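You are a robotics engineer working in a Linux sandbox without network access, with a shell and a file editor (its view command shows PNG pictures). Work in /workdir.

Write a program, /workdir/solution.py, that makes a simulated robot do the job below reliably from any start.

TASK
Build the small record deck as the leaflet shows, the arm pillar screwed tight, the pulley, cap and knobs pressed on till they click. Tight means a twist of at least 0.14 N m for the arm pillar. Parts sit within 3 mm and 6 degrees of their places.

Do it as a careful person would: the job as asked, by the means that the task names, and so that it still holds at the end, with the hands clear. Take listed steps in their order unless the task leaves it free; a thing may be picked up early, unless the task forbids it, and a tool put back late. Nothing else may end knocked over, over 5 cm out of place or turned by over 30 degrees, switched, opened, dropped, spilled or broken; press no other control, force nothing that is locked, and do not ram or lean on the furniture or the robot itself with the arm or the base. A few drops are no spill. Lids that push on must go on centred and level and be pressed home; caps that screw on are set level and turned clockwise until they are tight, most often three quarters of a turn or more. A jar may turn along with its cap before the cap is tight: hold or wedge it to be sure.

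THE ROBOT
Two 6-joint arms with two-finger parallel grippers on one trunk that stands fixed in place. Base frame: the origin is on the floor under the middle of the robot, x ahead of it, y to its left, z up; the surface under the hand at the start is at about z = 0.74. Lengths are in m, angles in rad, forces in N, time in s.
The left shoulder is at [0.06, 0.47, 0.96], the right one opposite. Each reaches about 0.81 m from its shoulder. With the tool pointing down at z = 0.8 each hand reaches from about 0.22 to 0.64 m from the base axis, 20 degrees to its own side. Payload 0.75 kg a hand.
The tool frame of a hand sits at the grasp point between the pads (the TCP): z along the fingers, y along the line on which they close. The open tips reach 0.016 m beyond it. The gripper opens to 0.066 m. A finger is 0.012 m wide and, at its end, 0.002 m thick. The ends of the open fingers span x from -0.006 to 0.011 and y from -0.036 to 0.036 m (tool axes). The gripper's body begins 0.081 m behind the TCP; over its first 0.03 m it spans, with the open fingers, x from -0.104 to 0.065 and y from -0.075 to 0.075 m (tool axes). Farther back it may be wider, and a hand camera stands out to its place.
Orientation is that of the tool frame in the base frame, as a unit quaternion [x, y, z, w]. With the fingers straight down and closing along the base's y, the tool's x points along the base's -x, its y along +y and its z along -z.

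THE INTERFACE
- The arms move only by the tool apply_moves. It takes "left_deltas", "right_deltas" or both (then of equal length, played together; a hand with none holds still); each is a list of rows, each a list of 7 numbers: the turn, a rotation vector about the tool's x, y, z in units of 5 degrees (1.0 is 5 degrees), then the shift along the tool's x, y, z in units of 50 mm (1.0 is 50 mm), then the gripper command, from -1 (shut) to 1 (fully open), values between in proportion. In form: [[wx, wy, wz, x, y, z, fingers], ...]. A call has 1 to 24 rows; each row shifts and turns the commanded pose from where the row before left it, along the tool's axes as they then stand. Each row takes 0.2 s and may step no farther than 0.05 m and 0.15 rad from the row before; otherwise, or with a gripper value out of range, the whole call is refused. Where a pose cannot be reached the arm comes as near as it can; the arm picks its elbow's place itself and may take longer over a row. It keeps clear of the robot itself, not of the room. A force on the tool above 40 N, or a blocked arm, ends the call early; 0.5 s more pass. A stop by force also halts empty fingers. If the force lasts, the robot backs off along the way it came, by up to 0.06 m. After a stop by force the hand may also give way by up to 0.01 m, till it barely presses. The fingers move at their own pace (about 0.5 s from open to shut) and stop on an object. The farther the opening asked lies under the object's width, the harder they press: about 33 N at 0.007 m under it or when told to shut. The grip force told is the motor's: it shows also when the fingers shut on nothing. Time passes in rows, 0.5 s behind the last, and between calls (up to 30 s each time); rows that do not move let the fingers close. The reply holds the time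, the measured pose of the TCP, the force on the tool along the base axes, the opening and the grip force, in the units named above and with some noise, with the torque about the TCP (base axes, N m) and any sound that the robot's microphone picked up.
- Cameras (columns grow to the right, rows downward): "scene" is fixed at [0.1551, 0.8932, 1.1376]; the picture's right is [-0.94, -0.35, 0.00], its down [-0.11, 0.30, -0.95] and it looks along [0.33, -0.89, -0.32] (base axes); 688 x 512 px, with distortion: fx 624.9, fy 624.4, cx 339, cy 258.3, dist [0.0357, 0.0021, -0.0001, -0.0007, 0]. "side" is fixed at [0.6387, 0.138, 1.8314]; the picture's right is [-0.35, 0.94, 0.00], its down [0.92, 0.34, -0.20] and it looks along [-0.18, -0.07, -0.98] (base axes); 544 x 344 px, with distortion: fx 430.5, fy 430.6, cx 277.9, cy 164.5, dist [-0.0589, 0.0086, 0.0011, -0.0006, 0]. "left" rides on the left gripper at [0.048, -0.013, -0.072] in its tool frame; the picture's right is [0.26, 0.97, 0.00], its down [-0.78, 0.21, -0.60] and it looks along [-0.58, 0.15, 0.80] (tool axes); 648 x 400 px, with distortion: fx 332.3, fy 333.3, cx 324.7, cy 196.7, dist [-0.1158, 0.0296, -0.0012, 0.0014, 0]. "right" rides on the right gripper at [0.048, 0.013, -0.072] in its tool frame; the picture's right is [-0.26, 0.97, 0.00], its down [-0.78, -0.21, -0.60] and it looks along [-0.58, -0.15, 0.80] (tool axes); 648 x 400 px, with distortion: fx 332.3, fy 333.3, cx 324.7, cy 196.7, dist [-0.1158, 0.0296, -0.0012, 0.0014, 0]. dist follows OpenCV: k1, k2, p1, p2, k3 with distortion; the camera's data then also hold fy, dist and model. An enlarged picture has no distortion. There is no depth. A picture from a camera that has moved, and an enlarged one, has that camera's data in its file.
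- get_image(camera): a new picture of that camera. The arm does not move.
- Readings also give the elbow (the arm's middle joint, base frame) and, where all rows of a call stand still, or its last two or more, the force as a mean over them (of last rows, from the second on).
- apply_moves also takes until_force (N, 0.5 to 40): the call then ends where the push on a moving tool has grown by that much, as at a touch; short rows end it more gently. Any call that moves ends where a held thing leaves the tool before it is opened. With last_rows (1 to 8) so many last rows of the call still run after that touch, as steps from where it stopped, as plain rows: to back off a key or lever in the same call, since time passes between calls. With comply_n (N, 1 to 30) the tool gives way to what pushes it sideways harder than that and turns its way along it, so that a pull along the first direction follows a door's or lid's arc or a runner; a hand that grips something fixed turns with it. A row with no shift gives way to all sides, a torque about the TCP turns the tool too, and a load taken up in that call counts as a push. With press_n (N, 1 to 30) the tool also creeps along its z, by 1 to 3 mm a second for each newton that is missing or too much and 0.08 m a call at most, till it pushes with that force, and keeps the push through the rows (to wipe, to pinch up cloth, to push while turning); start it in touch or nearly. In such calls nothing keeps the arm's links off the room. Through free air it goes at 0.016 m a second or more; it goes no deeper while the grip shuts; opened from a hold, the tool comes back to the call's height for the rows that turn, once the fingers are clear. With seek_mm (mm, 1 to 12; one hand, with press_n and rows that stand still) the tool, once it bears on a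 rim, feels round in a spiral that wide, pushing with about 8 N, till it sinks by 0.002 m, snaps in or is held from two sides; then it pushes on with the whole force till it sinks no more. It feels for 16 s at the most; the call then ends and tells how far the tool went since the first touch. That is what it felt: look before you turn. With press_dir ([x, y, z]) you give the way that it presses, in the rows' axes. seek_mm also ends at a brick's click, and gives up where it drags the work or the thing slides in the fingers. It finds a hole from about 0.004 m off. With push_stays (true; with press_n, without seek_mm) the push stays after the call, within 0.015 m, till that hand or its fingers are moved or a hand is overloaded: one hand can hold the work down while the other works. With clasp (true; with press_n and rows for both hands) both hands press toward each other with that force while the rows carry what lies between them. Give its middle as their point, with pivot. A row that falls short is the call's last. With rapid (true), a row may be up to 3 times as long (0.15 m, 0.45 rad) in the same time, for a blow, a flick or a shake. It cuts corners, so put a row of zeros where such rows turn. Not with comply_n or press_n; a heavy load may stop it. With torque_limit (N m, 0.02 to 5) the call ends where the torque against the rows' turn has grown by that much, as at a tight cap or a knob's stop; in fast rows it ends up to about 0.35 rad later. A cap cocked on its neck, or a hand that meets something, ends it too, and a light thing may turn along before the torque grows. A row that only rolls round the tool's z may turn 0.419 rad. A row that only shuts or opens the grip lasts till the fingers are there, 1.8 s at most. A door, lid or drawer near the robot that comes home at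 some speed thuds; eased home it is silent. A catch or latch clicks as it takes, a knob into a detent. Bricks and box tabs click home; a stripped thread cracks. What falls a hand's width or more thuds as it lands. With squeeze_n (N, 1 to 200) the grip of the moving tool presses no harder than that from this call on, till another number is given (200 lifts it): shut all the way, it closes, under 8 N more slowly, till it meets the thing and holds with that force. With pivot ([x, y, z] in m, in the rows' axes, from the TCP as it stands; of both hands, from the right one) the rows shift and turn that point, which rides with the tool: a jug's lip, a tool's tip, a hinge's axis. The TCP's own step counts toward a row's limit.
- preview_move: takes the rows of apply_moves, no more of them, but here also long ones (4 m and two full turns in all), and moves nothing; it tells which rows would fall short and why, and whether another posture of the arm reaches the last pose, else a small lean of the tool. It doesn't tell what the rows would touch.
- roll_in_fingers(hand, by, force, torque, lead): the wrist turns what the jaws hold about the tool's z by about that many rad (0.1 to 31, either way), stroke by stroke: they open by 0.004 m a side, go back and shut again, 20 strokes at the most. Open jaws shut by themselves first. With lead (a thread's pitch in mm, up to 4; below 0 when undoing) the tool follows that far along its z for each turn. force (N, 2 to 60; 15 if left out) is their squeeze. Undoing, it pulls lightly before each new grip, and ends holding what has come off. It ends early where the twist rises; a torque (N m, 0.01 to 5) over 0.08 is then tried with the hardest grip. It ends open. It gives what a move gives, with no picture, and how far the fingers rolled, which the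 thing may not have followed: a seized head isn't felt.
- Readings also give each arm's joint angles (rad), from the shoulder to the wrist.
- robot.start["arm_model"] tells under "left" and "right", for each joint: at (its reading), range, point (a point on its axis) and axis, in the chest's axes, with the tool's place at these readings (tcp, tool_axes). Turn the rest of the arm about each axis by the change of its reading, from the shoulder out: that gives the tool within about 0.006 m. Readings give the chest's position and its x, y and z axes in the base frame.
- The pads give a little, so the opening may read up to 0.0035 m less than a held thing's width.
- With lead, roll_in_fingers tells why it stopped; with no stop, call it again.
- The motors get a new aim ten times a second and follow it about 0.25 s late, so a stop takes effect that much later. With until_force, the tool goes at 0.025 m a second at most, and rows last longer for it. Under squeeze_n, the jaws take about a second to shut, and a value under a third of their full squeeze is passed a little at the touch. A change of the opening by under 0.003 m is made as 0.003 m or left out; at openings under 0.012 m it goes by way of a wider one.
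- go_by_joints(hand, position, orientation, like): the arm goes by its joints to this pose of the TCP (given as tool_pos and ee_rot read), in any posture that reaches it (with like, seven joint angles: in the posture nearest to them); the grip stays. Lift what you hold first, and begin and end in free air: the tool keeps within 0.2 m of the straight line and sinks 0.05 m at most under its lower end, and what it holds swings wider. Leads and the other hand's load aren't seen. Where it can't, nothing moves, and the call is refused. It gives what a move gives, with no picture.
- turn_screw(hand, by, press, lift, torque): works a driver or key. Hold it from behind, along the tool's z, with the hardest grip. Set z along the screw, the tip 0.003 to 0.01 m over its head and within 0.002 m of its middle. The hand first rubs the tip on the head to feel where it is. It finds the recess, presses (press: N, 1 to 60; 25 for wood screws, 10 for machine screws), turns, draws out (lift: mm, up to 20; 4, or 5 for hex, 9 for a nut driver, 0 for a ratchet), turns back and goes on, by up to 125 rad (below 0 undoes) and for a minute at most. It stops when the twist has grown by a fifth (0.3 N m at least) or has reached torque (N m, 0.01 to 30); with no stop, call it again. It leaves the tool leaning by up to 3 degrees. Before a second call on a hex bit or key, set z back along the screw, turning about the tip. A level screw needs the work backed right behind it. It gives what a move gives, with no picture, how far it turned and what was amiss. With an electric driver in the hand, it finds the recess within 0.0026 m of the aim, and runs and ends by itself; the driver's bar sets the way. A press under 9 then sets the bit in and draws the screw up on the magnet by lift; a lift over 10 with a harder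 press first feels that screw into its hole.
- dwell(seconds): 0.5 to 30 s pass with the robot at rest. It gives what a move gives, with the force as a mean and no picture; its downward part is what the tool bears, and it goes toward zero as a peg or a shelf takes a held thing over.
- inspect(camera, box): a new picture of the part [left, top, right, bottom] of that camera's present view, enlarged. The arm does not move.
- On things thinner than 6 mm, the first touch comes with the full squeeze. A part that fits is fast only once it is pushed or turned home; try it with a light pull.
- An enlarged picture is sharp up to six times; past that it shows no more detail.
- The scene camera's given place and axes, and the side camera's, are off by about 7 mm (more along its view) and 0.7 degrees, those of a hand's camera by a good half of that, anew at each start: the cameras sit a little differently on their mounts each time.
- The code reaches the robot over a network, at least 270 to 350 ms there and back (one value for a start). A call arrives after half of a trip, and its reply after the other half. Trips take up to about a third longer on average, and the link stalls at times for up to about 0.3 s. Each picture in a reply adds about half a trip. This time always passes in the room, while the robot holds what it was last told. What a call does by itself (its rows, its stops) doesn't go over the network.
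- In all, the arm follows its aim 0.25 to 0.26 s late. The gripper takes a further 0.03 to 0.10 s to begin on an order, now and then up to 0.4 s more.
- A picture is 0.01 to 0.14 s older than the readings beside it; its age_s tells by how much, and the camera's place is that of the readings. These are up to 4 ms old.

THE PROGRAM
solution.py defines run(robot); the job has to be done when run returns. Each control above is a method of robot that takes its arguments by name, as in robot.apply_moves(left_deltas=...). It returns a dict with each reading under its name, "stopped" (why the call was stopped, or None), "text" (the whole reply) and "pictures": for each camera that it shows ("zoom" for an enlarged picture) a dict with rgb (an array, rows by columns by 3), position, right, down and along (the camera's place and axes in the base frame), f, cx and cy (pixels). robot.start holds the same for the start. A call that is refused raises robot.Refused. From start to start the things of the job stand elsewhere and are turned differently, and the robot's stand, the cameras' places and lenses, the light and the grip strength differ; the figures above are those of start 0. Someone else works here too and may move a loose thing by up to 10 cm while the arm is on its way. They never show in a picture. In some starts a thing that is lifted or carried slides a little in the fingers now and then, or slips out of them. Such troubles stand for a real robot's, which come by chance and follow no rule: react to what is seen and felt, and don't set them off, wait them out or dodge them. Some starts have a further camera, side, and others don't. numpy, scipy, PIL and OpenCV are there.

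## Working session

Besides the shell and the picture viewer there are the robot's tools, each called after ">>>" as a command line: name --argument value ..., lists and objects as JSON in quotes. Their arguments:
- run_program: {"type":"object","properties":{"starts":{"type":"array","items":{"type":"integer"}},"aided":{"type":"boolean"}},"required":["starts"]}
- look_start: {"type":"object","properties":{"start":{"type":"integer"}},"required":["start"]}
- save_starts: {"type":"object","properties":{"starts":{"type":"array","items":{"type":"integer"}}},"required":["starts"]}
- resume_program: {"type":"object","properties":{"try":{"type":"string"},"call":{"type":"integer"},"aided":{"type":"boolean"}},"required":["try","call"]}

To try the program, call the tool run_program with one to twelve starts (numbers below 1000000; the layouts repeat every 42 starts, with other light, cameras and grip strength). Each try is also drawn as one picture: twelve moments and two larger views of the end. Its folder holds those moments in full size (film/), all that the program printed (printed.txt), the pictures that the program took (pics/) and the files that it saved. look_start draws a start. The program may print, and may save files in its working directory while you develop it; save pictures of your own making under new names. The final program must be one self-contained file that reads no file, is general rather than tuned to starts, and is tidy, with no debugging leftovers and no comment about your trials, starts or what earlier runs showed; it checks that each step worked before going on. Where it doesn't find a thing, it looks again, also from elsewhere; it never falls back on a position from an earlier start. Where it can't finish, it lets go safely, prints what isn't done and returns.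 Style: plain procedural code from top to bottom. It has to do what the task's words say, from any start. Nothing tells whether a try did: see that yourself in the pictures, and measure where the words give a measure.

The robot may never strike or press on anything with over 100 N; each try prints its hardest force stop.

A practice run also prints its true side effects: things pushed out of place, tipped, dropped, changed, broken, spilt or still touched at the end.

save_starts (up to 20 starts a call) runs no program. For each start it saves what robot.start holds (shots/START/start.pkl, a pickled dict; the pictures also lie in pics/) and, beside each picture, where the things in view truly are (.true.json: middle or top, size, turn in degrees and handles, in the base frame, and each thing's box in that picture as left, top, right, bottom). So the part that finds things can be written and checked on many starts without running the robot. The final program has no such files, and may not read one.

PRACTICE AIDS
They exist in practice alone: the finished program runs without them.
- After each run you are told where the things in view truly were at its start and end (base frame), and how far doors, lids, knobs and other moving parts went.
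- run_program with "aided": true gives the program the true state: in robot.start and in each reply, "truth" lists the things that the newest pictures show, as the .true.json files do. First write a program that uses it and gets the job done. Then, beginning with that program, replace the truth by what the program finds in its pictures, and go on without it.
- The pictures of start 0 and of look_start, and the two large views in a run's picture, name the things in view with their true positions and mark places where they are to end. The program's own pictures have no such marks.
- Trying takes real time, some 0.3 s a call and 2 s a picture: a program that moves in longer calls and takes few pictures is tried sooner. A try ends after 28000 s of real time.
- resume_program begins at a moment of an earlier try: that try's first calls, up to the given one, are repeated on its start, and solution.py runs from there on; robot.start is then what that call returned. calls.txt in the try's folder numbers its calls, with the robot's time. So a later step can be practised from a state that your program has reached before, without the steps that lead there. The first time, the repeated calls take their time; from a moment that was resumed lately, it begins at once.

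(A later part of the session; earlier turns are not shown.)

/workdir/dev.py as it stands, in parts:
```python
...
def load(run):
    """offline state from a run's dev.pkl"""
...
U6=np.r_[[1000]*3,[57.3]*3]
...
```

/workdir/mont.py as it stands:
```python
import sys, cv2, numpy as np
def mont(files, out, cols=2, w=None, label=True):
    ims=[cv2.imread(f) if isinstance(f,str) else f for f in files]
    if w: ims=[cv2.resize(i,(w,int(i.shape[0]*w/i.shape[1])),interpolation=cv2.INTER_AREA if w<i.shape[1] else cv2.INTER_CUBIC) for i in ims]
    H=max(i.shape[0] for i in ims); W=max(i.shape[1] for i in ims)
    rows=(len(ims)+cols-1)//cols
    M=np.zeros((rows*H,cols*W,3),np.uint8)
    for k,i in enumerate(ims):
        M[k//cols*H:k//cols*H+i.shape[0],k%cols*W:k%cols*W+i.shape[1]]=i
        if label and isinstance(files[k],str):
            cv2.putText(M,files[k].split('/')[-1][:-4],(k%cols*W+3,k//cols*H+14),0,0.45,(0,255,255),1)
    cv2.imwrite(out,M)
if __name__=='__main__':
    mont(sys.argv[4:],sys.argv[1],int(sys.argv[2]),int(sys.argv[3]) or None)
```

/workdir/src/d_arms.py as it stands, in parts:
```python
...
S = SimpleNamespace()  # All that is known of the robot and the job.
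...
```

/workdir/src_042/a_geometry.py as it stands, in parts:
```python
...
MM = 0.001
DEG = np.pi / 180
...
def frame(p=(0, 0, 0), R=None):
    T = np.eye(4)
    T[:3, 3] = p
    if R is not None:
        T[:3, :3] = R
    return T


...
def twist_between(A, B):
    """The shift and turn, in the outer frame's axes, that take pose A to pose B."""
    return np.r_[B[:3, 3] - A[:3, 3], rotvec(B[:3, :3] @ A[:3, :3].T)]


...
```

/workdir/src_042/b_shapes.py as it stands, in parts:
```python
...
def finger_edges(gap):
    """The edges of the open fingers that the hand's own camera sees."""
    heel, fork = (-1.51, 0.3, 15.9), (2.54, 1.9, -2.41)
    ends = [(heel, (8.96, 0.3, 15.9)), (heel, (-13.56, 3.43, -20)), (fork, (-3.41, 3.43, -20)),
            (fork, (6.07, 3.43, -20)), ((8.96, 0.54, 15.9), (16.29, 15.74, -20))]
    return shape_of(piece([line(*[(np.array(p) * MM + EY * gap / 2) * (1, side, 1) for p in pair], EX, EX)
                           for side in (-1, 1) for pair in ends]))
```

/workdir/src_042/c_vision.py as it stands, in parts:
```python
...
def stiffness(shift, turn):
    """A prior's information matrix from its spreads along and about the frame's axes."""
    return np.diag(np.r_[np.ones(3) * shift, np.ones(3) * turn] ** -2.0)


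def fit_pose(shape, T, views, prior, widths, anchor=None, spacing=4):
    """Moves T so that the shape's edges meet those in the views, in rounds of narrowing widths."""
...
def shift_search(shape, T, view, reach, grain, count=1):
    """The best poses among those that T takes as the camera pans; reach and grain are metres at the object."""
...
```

View /workdir/tmp/a.png

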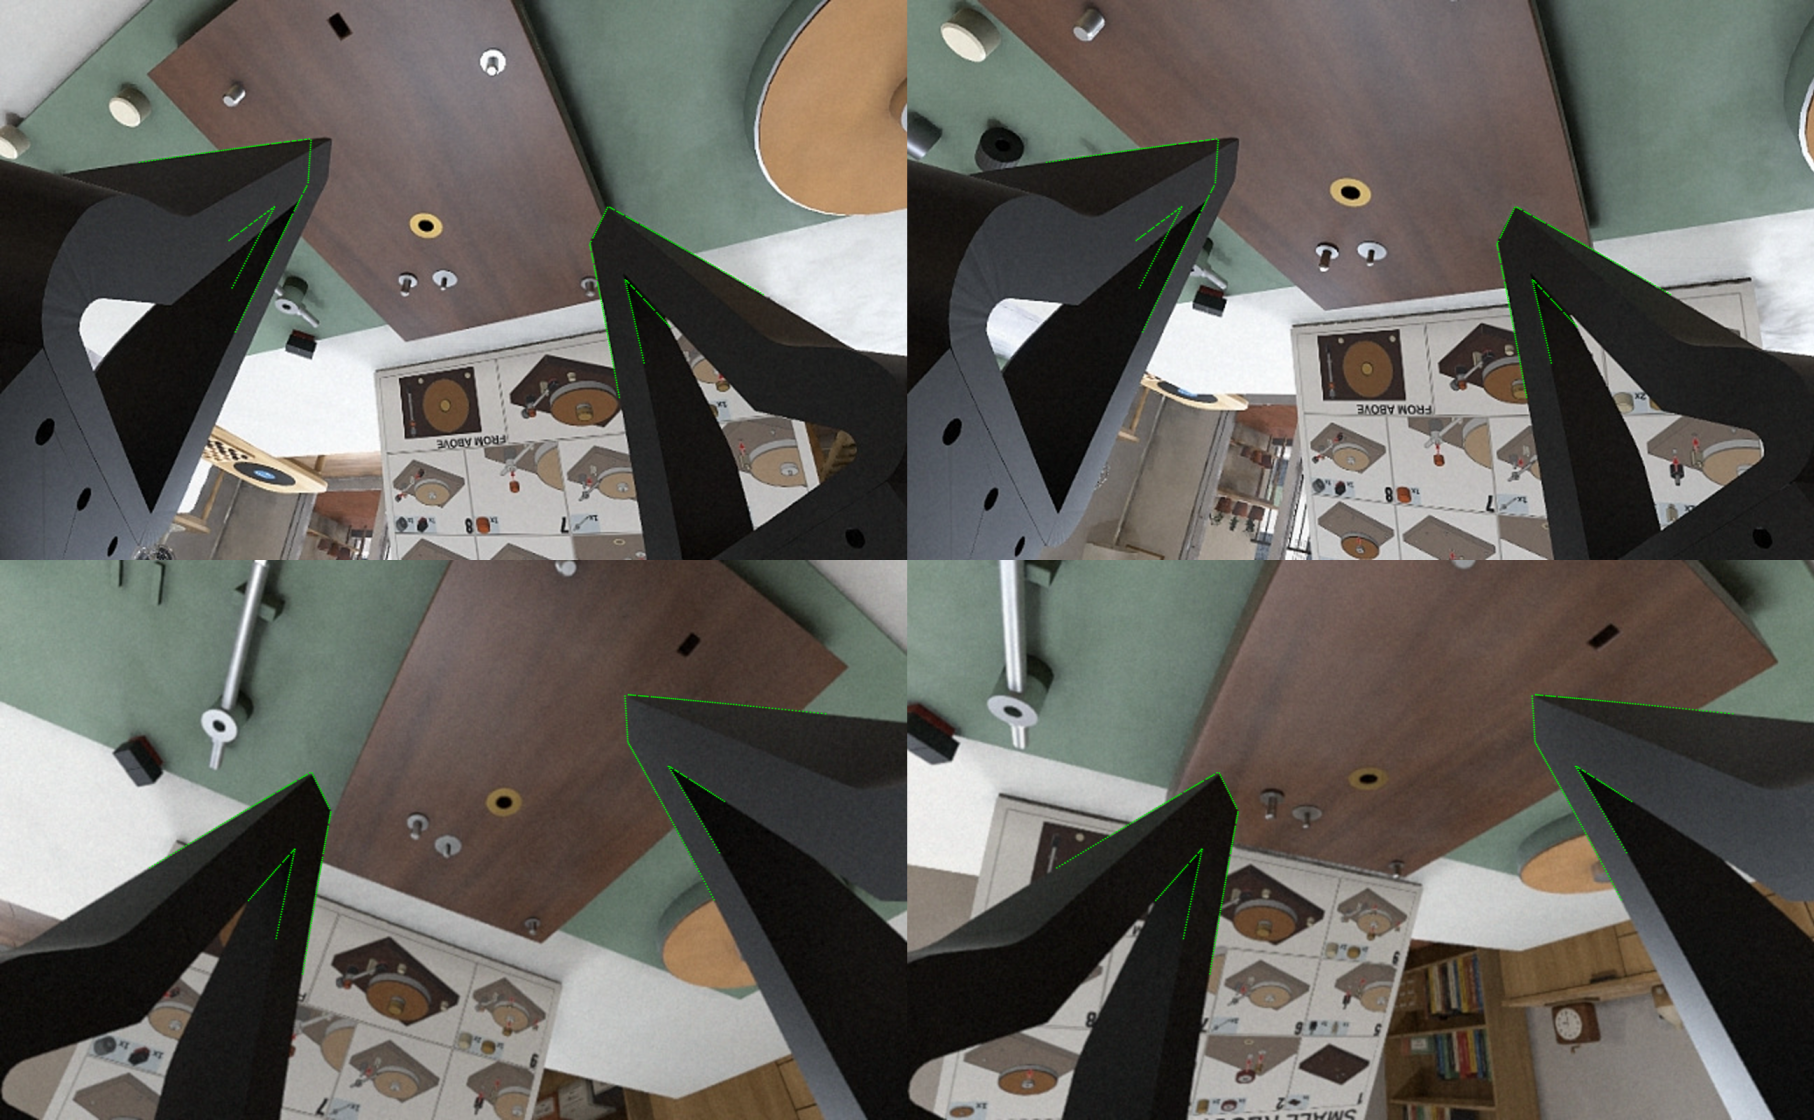

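View /workdir/tmp/b.png

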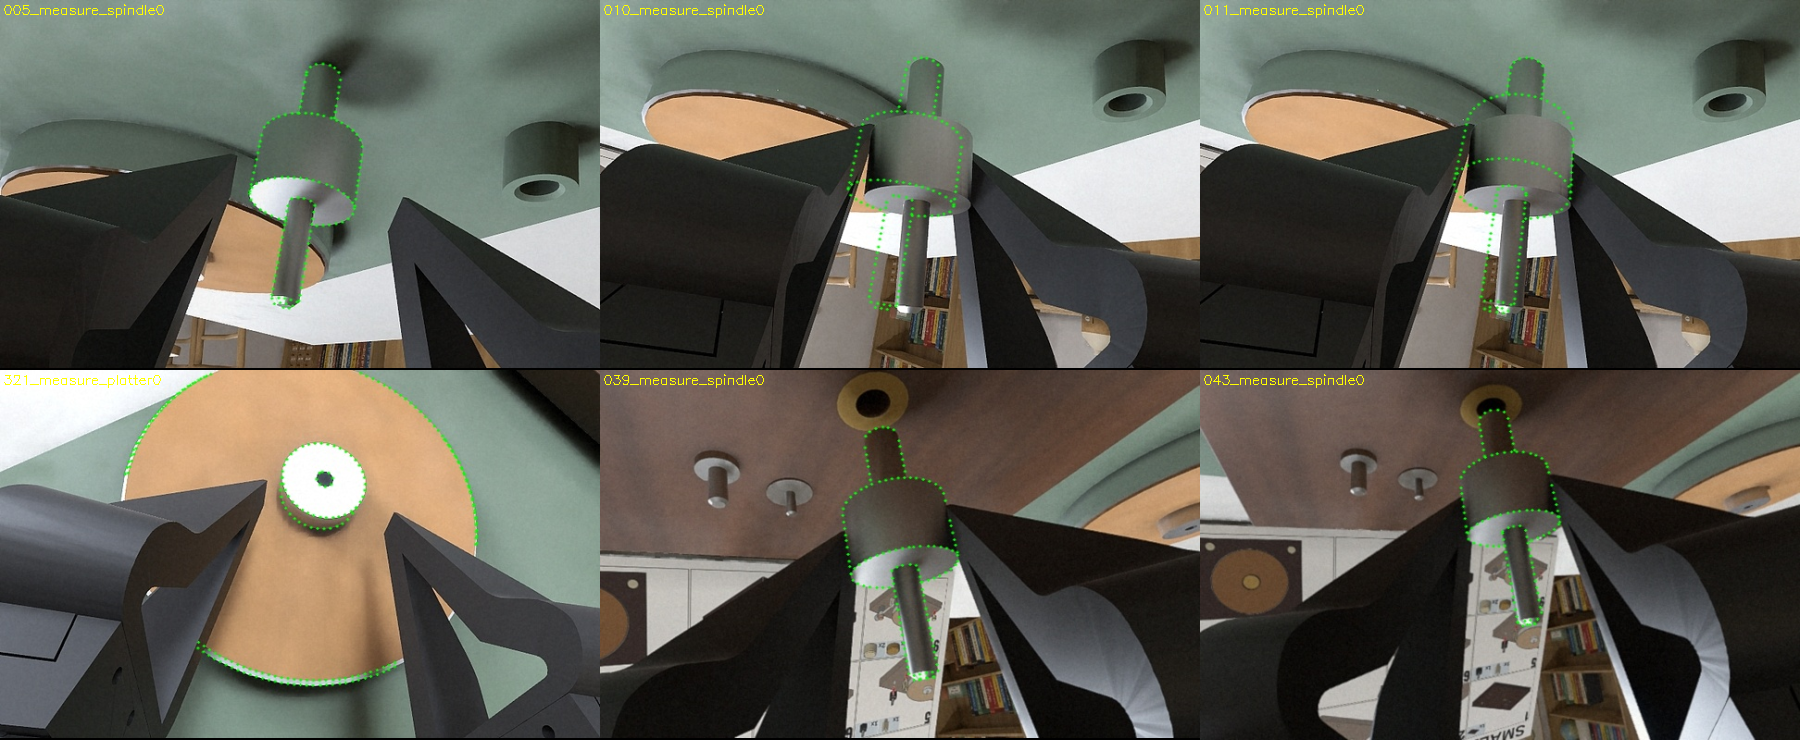

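```bash
cd /workdir && ls runs/*/dev.pkl | wc -l; ls runs/*/dev.pkl | tr '\n' ' '; grep -n "def finger_edges" -A22 src/*.py; grep -n "def shift_search" -A32 src/c_vision.py;  grep -n "def fit_pose" -A62 src/c_vision.py
```

```text
57
runs/007_start0/dev.pkl runs/007_start1/dev.pkl runs/012_start10/dev.pkl runs/012_start11/dev.pkl runs/012_start13/dev.pkl runs/012_start14/dev.pkl runs/012_start15/dev.pkl runs/012_start16/dev.pkl runs/012_start2/dev.pkl runs/012_start3/dev.pkl runs/012_start5/dev.pkl runs/012_start6/dev.pkl runs/012_start7/dev.pkl runs/012_start9/dev.pkl runs/013_start2/dev.pkl runs/014_start2/dev.pkl runs/016_start17/dev.pkl runs/016_start2/dev.pkl runs/016_start4/dev.pkl runs/016_start8/dev.pkl runs/019_start17/dev.pkl runs/019_start2/dev.pkl runs/019_start4/dev.pkl runs/019_start8/dev.pkl runs/022_start0/dev.pkl runs/022_start17/dev.pkl runs/022_start2/dev.pkl runs/022_start4/dev.pkl runs/022_start8/dev.pkl runs/035_start42/dev.pkl runs/035_start47/dev.pkl runs/035_start48/dev.pkl runs/035_start55/dev.pkl runs/036_start47/dev.pkl runs/036_start48/dev.pkl runs/036_start51/dev.pkl runs/036_start55/dev.pkl runs/042_start117/dev.pkl runs/042_start33/dev.pkl runs/042_start34/dev.pkl runs/042_start35/dev.pkl runs/042_start37/dev.pkl runs/042_start39/dev.pkl runs/042_start41/dev.pkl runs/042_start75/dev.pkl runs/044_start120/dev.pkl runs/044_start34/dev.pkl runs/044_start61/dev.pkl runs/044_start68/dev.pkl runs/044_start76/dev.pkl runs/044_start87/dev.pkl runs/044_start90/dev.pkl runs/044_start95/dev.pkl runs/045_start137/dev.pkl runs/045_start145/dev.pkl runs/045_start157/dev.pkl runs/045_start159/dev.pkl src/b_shapes.py:175:def finger_edges(gap):
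src/b_shapes.py-176-    """The edges of the open fingers that the hand's own camera sees."""
src/b_shapes.py-177-    heel, fork = (-1.51, 0.3, 15.9), (2.54, 1.9, -2.41)
src/b_shapes.py-178-    ends = [(heel, (8.96, 0.3, 15.9)), (heel, (-13.56, 3.43, -20)), (fork, (-3.41, 3.43, -20)),
src/b_shapes.py-179-            (fork, (6.07, 3.43, -20)), ((8.96, 0.54, 15.9), (16.29, 15.74, -20))]
src/b_shapes.py-180-    return shape_of(piece([line(*[(np.array(p) * MM + EY * gap / 2) * (1, side, 1) for p in pair], EX, EX)
src/b_shapes.py-181-                           for side in (-1, 1) for pair in ends]))
207:def shift_search(shape, T, view, reach, grain, count=1):
208-    """The best poses among those that T takes as the camera pans; reach and grain are metres at the object."""
209-    eye = view.pose[:3, 3]
210-    edges, pixels, normals, depth = visible_edges(shape, T, view, 2)
211-    if len(edges) < 8:
212-        return []
213-    size = np.median(depth) / view.f
214-    n = int(np.clip(np.round(np.log2(grain / size)), 0, 4))
215-    pick = np.linspace(0, len(edges) - 1, min(len(edges), 260)).astype(int)
216-    half = int(np.ceil(reach / size / 2 ** n))
217-    maps = edge_maps(view, n)
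218-    bins = np.round(np.arctan2(normals[pick, 1], normals[pick, 0]) / (np.pi / 8)).astype(int) % 8
219-    spots, steps = np.round(pixels[pick] / 2 ** n).astype(int) + 1, np.arange(-half, half + 1)
220-    rows = np.clip(spots[:, 1, None] + steps, 0, maps.shape[1] - 1)
221-    columns = np.clip(spots[:, 0, None] + steps, 0, maps.shape[2] - 1)
222-    scores = maps[bins[:, None, None], rows[:, :, None], columns[:, None, :]].mean(0, dtype=np.float32)
223-    peaks = np.argwhere(scores >= cv2.dilate(scores, np.ones((3, 3))))
224-    peaks = peaks[np.argsort(-scores[peaks[:, 0], peaks[:, 1]])[:count]]
225-    middle, found = pixels.mean(0), []
226-    for row, column in peaks:
227-        pan = swing(*rays(view, [middle, middle + (np.array([column, row]) - half) * 2 ** n]))
228-        found.append((float(scores[row, column]), frame(eye + pan @ (T[:3, 3] - eye), pan @ T[:3, :3])))
229-    return found
230-
167:def fit_pose(shape, T, views, prior, widths, anchor=None, spacing=4):
168-    """Moves T so that the shape's edges meet those in the views, in rounds of narrowing widths."""
169-    anchor = T if anchor is None else anchor
170-    result = SimpleNamespace(pose=T, score=0.0, count=0, information=prior, terms=[])
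171-    for width in widths:
172-        terms = [t for t in (edge_terms(shape, T, v, 2.5 * width, spacing) for v in views) if t]
173-        if not terms:
174-            return result
175-        twist, pull = np.zeros(6), twist_between(T, anchor)
176-        for narrow in (1, 0.8, 0.6):
177-            information, gradient, merits = prior.copy(), prior @ pull, []
178-            for term in terms:
179-                offsets, merit, used = best_matches(term, term.jacobian @ twist, width * narrow)
180-                weighted = term.jacobian * (merit / (4 * used ** 2 + (used / MM * used) ** 2 * 8))[:, None]
181-                information += weighted.T @ term.jacobian
182-                gradient += weighted.T @ offsets
183-                merits.append(merit)
184-            twist = np.linalg.solve(information, gradient)
185-        T = nudged(T, twist)
186-        merits = np.concatenate(merits)
187-        result = SimpleNamespace(pose=T, score=float(merits.mean()), count=len(merits),
188-                                 information=information, terms=terms)
189-    return result
190-
191-
192-def edge_maps(view, n):
193-    """Edge strength of a pyramid level across eight directions, spread by about a pixel."""
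194-    if ("edges", n) not in view.cache:
195-        image = cv2.GaussianBlur(level(view, n).astype(np.float32), (0, 0), 0.6)
196-        gx, gy = (cv2.Sobel(image, -1, dx, 1 - dx, scale=0.175) for dx in (1, 0))
197-        light = image.mean(2) + 25
198-        xx, xy, yy = ((a * b).sum(2) / light for a, b in ((gx, gx), (gx, gy), (gy, gy)))
199-        maps = []
200-        for a in np.arange(8) * np.pi / 8:
201-            across = np.cos(a) ** 2 * xx + np.sin(2 * a) * xy + np.sin(a) ** 2 * yy
202-            maps.append(np.pad(across * (across / (xx + yy + 1e-6)) ** 3 / (xx + yy + 2.0), 1))
203-        view.cache["edges", n] = np.array(maps, np.float16)
204-    return view.cache["edges", n]
205-
206-
207-def shift_search(shape, T, view, reach, grain, count=1):
208-    """The best poses among those that T takes as the camera pans; reach and grain are metres at the object."""
209-    eye = view.pose[:3, 3]
210-    edges, pixels, normals, depth = visible_edges(shape, T, view, 2)
211-    if len(edges) < 8:
212-        return []
213-    size = np.median(depth) / view.f
214-    n = int(np.clip(np.round(np.log2(grain / size)), 0, 4))
215-    pick = np.linspace(0, len(edges) - 1, min(len(edges), 260)).astype(int)
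216-    half = int(np.ceil(reach / size / 2 ** n))
217-    maps = edge_maps(view, n)
218-    bins = np.round(np.arctan2(normals[pick, 1], normals[pick, 0]) / (np.pi / 8)).astype(int) % 8
219-    spots, steps = np.round(pixels[pick] / 2 ** n).astype(int) + 1, np.arange(-half, half + 1)
220-    rows = np.clip(spots[:, 1, None] + steps, 0, maps.shape[1] - 1)
221-    columns = np.clip(spots[:, 0, None] + steps, 0, maps.shape[2] - 1)
222-    scores = maps[bins[:, None, None], rows[:, :, None], columns[:, None, :]].mean(0, dtype=np.float32)
223-    peaks = np.argwhere(scores >= cv2.dilate(scores, np.ones((3, 3))))
224-    peaks = peaks[np.argsort(-scores[peaks[:, 0], peaks[:, 1]])[:count]]
225-    middle, found = pixels.mean(0), []
226-    for row, column in peaks:
227-        pan = swing(*rays(view, [middle, middle + (np.array([column, row]) - half) * 2 ** n]))
228-        found.append((float(scores[row, column]), frame(eye + pan @ (T[:3, 3] - eye), pan @ T[:3, :3])))
229-    return found
```

```bash
cd /workdir && sed -n 1,150p src/c_vision.py
```

```text
# ---------------------------------------------------------------- pictures and edge fitting

def make_view(picture, pose=None):
    """A picture with its lens and its camera's pose (x right, y down, z along the view)."""
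    if pose is None:
        pose = given_camera(picture)
    return SimpleNamespace(
        pose=pose, f=picture["f"], fy=picture.get("fy", picture["f"]), cx=picture["cx"], cy=picture["cy"],
        dist=np.array(picture.get("dist", np.zeros(5)), float), rgb=picture["rgb"], blockers=[],
        levels=[np.ascontiguousarray(picture["rgb"], np.uint8)], cache={})


def given_camera(picture):
    u, _, vt = np.linalg.svd(np.c_[picture["right"], picture["down"], picture["along"]])
    return frame(picture["position"], u @ vt)


def project(view, points):
    """Pixels and depths of points."""
    local = (np.atleast_2d(points) - view.pose[:3, 3]) @ view.pose[:3, :3]
    depth = np.maximum(local[:, 2], 1e-4)
    x, y = local[:, 0] / depth, local[:, 1] / depth
    k1, k2, p1, p2, _ = view.dist
    r2 = x * x + y * y
    bend = 1 + k1 * np.minimum(r2, 2.5) + k2 * np.minimum(r2, 2.5) ** 2
    u = view.f * (x * bend + 2 * p1 * x * y + p2 * (r2 + 2 * x * x)) + view.cx
    v = view.fy * (y * bend + p1 * (r2 + 2 * y * y) + 2 * p2 * x * y) + view.cy
    return np.c_[u, v], depth


def rays(view, pixels):
    lens = np.array([[view.f, 0, view.cx], [0, view.fy, view.cy], [0, 0, 1]])
    flat = cv2.undistortPoints(np.array(pixels, float).reshape(-1, 1, 2), lens, view.dist).reshape(-1, 2)
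    return unit(np.c_[flat, np.ones(len(flat))] @ view.pose[:3, :3].T)


def on_level(view, pixels, height):
    """Where the pixels' rays meet a level plane."""
    ray, eye = rays(view, pixels), view.pose[:3, 3]
    return eye + ray * ((height - eye[2]) / np.minimum(ray[:, 2], -1e-3))[:, None]


def in_picture(view, pixels, margin=2):
    rows, columns = view.rgb.shape[:2]
    return (pixels >= margin).all(1) & (pixels[:, 0] < columns - 1 - margin) & (pixels[:, 1] < rows - 1 - margin)


def level(view, n):
    while len(view.levels) <= n:
        view.levels.append(cv2.pyrDown(view.levels[-1]))
    return view.levels[n]


def sample(image, pixels):
    if not pixels.size:
        return np.zeros(pixels.shape[:-1] + image.shape[2:], np.float32)
    flat = np.ascontiguousarray(pixels.reshape(len(pixels), -1, 2), np.float32)
    values = cv2.remap(image, flat, None, cv2.INTER_LINEAR, borderMode=cv2.BORDER_REPLICATE)
    return values.reshape(pixels.shape[:-1] + image.shape[2:]).astype(np.float32)


def hidden(solids, points, eye, slack=0.15 * MM):
    """Which points the solids hide from the eye; all in the solids' own frame."""
    way = eye - points
    blocked = np.zeros(len(points), bool)
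    for solid in solids:
        offset = solid.centre - points
        along = np.clip((offset * way).sum(1) / (way * way).sum(1), 0, 1)
        near = np.flatnonzero((((offset - along[:, None] * way) ** 2).sum(1) < solid.bound ** 2) & ~blocked)
        if not len(near):
            continue
        p, d = points[near], way[near]
        gap, rate = solid.offsets - slack - p @ solid.normals.T, d @ solid.normals.T
        t = gap / np.where(np.abs(rate) < 1e-12, 1e-12, rate)
        enter = np.where(rate <= -1e-12, t, 0).max(1).clip(0)
        leave = np.where(rate > -1e-12, t, 1).min(1).clip(None, 1)
        if solid.radius:
            p, d = p - solid.centre, d - np.outer(d @ solid.axis, solid.axis)
            p = p - np.outer(p @ solid.axis, solid.axis)
            a, b = (d * d).sum(1) + 1e-15, (p * d).sum(1)
            root = np.sqrt(np.maximum(b * b - a * ((p * p).sum(1) - (solid.radius - slack) ** 2), 0))
            enter, leave = np.maximum(enter, (-b - root) / a), np.minimum(leave, (-b + root) / a)
        blocked[near] = enter < leave
    return blocked


def unblocked(view, points):
    free = np.ones(len(points), bool)
    for shape, T in view.blockers:
        back = inv(T)
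        free &= ~hidden(shape.solids, carry(back, points), carry(back, view.pose[:3, 3]))
    return free


def visible_edges(shape, T, view, spacing):
    """Points about `spacing` pixels apart on the edges that the view shows, with their normals in the picture."""
    eye = carry(inv(T), view.pose[:3, 3])
    edges = shape.edges
    sight = unit(eye - edges[:, 0:3])
    edges = [edges[np.maximum((sight * edges[:, 6:9]).sum(1), (sight * edges[:, 9:12]).sum(1)) > 0.03]]
    for start, axis, length, radius, tag in shape.barrels:
        across = eye - start - axis * ((eye - start) @ axis)
        if norm(across) > 1.3 * radius:
            cosine, toward = radius / norm(across), unit(across)
            for side in (-1, 1):
                out = cosine * toward + side * np.sqrt(1 - cosine ** 2) * np.cross(axis, toward)
                edges.append(line(start + radius * out, start + radius * out + length * axis, out, out, tag))
    edges = np.vstack(edges)
    points = carry(T, edges[:, :3])
    pixels, depth = project(view, points)
    step = project(view, points + edges[:, 3:6] @ T[:3, :3].T)[0] - pixels
    length = np.linalg.norm(step, axis=1) * (in_picture(view, pixels) & (depth > 0.02))
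    keep = np.flatnonzero(np.diff(np.floor(np.cumsum(np.minimum(length / spacing, 1))), prepend=0) > 0)
    keep = keep[~hidden(shape.solids, edges[keep, :3], eye)]
    keep = keep[unblocked(view, points[keep])]
    return edges[keep], pixels[keep], unit(step[keep])[:, ::-1] * (1, -1), depth[keep]


def edge_candidates(view, pixels, normals, reach):
    """Offsets (pixels) and strengths (0 to 1) of the colour steps along each normal."""
    n = int(np.clip(np.ceil(np.log2(reach / 14)), 0, 4))
    scale = 2 ** n
    half = int(np.ceil(reach / scale / 0.7)) + 2
    offsets = np.arange(-half, half + 1) * 0.7
    lines = pixels[:, None] / scale + normals[:, None] * offsets[None, :, None]
    along = normals[:, None, ::-1] * (1, -1)
    profile = sum(sample(level(view, n), lines + k * along) for k in (-1.3, 0, 1.3)) / 3
    slope = profile[:, 2:] - profile[:, :-2]
    contrast = np.linalg.norm(slope, axis=2)
    relative = contrast / np.sqrt(profile[:, 1:-1].mean(2) + 25)
    before, here, after = contrast[:, :-2], contrast[:, 1:-1], contrast[:, 2:]
    peak = (here > before) & (here >= after)
    fraction = 0.5 * (before - after) / np.minimum(before - 2 * here + after, -1e-3)
    strength = relative[:, 1:-1] ** 2
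    strength = strength / (strength + 1.0 + 0.05 * strength.max(1, keepdims=True))
    return (offsets[2:-2] + 0.7 * fraction * peak) * scale, strength * peak


def edge_terms(shape, T, view, reach, spacing):
    """Edge candidates of one view, in metres at the object, and how a twist of T moves the model's edges."""
    edges, pixels, normals, depth = visible_edges(shape, T, view, spacing)
    if len(edges) < 3:
        return None
    size = depth / view.f
    offsets, strengths = edge_candidates(view, pixels, normals, max(reach / np.median(size), 2.5))
    points = carry(T, edges[:, :3])
    slopes = np.stack([((project(view, points + 1e-5 * e)[0] - pixels) * normals).sum(1) for e in np.eye(3)], 1)
    slopes *= size[:, None] / 1e-5
    return SimpleNamespace(offsets=offsets * size[:, None], strengths=strengths, size=size, edges=edges,
```

```bash
cd /workdir && cat > exp/mt.py <<'EOF'
from dev import *
def candidates(arm,views,search):
    views=[SimpleNamespace(**{**vars(view),"pose":arm.given_mount,"blockers":[]}) for view in views]
    shape,eye=finger_edges(views[0].gap),arm.given_mount[:3,3]
    lever=np.eye(6); lever[:3,3:]=np.cross(eye,np.eye(3))
    prior=lever.T@stiffness(4*MM,0.25*DEG)@lever
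    if search=='max':
        rgb=np.max([v.rgb for v in views],0); sv=[SimpleNamespace(**{**vars(views[0]),'rgb':rgb,'levels':[rgb],'cache':{}})]
    else: sv=views
    found=[hit for depth in np.arange(-20,21,2)*MM for view in sv for hit in shift_search(shape,frame(arm.given_mount[:3,2]*depth),view,13*MM,0.7*MM,1 if search=='all' else 3)]
    found=sorted(found,key=lambda h:-h[0])
    out=[]
    for s,T in found[:12 if search=='all' else 20]:
        f=fit_pose(shape,frame(T[:3,3]),sv,prior,np.array([3,2,1,0.7,0.5,0.3])*MM,np.eye(4))
        g=fit_pose(shape,f.pose,views,prior,np.array([0.7,0.5,0.3])*MM,np.eye(4))
        out.append((s,T[:3,3]*1000,f.score,g.score,twist_between(np.eye(4),g.pose)*U6))
    return out,sv
if __name__=='__main__':
    d,views=load(sys.argv[1]); arm=S.arms[sys.argv[2]=='right']; own=[v for v in views if v.arm is arm][:7]
    for mode in ('all','max'):
        out,sv=candidates(arm,own,mode)
        for o in out: print(mode,'%.3f'%o[0],o[1].round(1),'%.3f %.3f'%o[2:4],o[4].round(2))
    cv2.imwrite('tmp/a.png',cv2.resize(sv[0].rgb[:,:,::-1],None,fx=2,fy=2))
EOF
time ./py exp/mt.py 045_start159 left
```

```text
all 0.774 [-5.2  3.8 15.1] 0.660 0.659 [-3.33  0.95  7.91 -0.09  0.5  -1.14]
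all 0.760 [-5.2  3.8 15.1] 0.660 0.659 [-3.33  0.95  7.91 -0.09  0.5  -1.14]
all 0.753 [-5.1  3.8 12.8] 0.661 0.659 [-3.33  0.95  7.91 -0.09  0.5  -1.14]
all 0.749 [-5.2  3.8 15.1] 0.660 0.659 [-3.33  0.95  7.91 -0.09  0.5  -1.14]
all 0.748 [-5.1  3.8 12.8] 0.661 0.659 [-3.33  0.95  7.91 -0.09  0.5  -1.14]
all 0.746 [-4.6  3.6 13.2] 0.661 0.659 [-3.33  0.95  7.91 -0.09  0.5  -1.14]
all 0.742 [-5.2  3.8 15.1] 0.660 0.659 [-3.33  0.95  7.91 -0.09  0.5  -1.14]
all 0.740 [-4.6  3.6 13.2] 0.661 0.659 [-3.33  0.95  7.91 -0.09  0.5  -1.14]
all 0.736 [-4.6  3.6 13.2] 0.661 0.659 [-3.33  0.95  7.91 -0.09  0.5  -1.14]
all 0.733 [-5.2  3.8 15.1] 0.660 0.659 [-3.33  0.95  7.91 -0.09  0.5  -1.14]
all 0.723 [-5.2  3.8 15.1] 0.660 0.659 [-3.33  0.95  7.91 -0.09  0.5  -1.14]
all 0.706 [-4.6  3.6 13.2] 0.661 0.659 [-3.33  0.95  7.91 -0.09  0.5  -1.14]
max 0.809 [-5.2  3.8 15.1] 0.548 0.659 [-3.33  0.95  7.91 -0.09  0.5  -1.14]
max 0.799 [-4.6  3.6 13.2] 0.549 0.659 [-3.33  0.95  7.91 -0.09  0.5  -1.14]
max 0.738 [-5.8  4.  17.1] 0.548 0.659 [-3.33  0.95  7.91 -0.09  0.5  -1.14]
max 0.683 [-1.4  5.7  0.3] 0.554 0.601 [ 1.27  3.57 -5.68  0.17  0.5   0.65]
max 0.683 [-1.   5.5 -1.9] 0.554 0.601 [ 1.27  3.57 -5.68  0.17  0.5   0.65]
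max 0.679 [-4.5  3.5 10.9] 0.549 0.659 [-3.33  0.95  7.91 -0.09  0.5  -1.14]
max 0.652 [-0.1  4.1 -3.4] 0.554 0.601 [ 1.27  3.57 -5.68  0.18  0.5   0.65]
max 0.652 [ 0.5  2.8 -7.6] 0.548 0.659 [-3.33  0.95  7.91 -0.09  0.5  -1.14]
max 0.649 [ 0.3  3.9 -5.5] 0.552 0.601 [ 1.27  3.57 -5.68  0.17  0.5   0.65]
max 0.634 [ 1.1  2.6 -9.7] 0.548 0.659 [-3.33  0.95  7.91 -0.09  0.5  -1.14]
max 0.631 [-3.1  1.4  7.3] 0.548 0.659 [-3.33  0.95  7.91 -0.09  0.5  -1.14]
max 0.622 [-3.8  1.6  9.3] 0.549 0.659 [-3.33  0.95  7.91 -0.09  0.5  -1.14]
max 0.601 [-3.5  4.4  8.9] 0.548 0.659 [-3.33  0.95  7.91 -0.09  0.5  -1.14]
max 0.586 [-6.   3.5 19.4] 0.548 0.659 [-3.33  0.95  7.91 -0.09  0.5  -1.15]
max 0.578 [-2.7  4.7  7. ] 0.549 0.659 [-3.33  0.95  7.91 -0.09  0.5  -1.14]
max 0.570 [  2.1   4.1 -11.8] 0.554 0.601 [ 1.27  3.57 -5.68  0.18  0.5   0.65]
max 0.562 [-2.5  1.7  0.4] 0.548 0.659 [-3.33  0.95  7.91 -0.09  0.5  -1.14]
max 0.558 [  2.7   3.8 -13.8] 0.553 0.601 [ 1.27  3.57 -5.68  0.17  0.5   0.65]
max 0.555 [-2.9  1.3  5.1] 0.548 0.659 [-3.33  0.95  7.91 -0.09  0.5  -1.14]
max 0.548 [-1.4  5.3  2.8] 0.552 0.601 [ 1.27  3.57 -5.68  0.18  0.5   0.65]
real	0m3.784s
user	0m3.686s
sys	0m0.093s
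```

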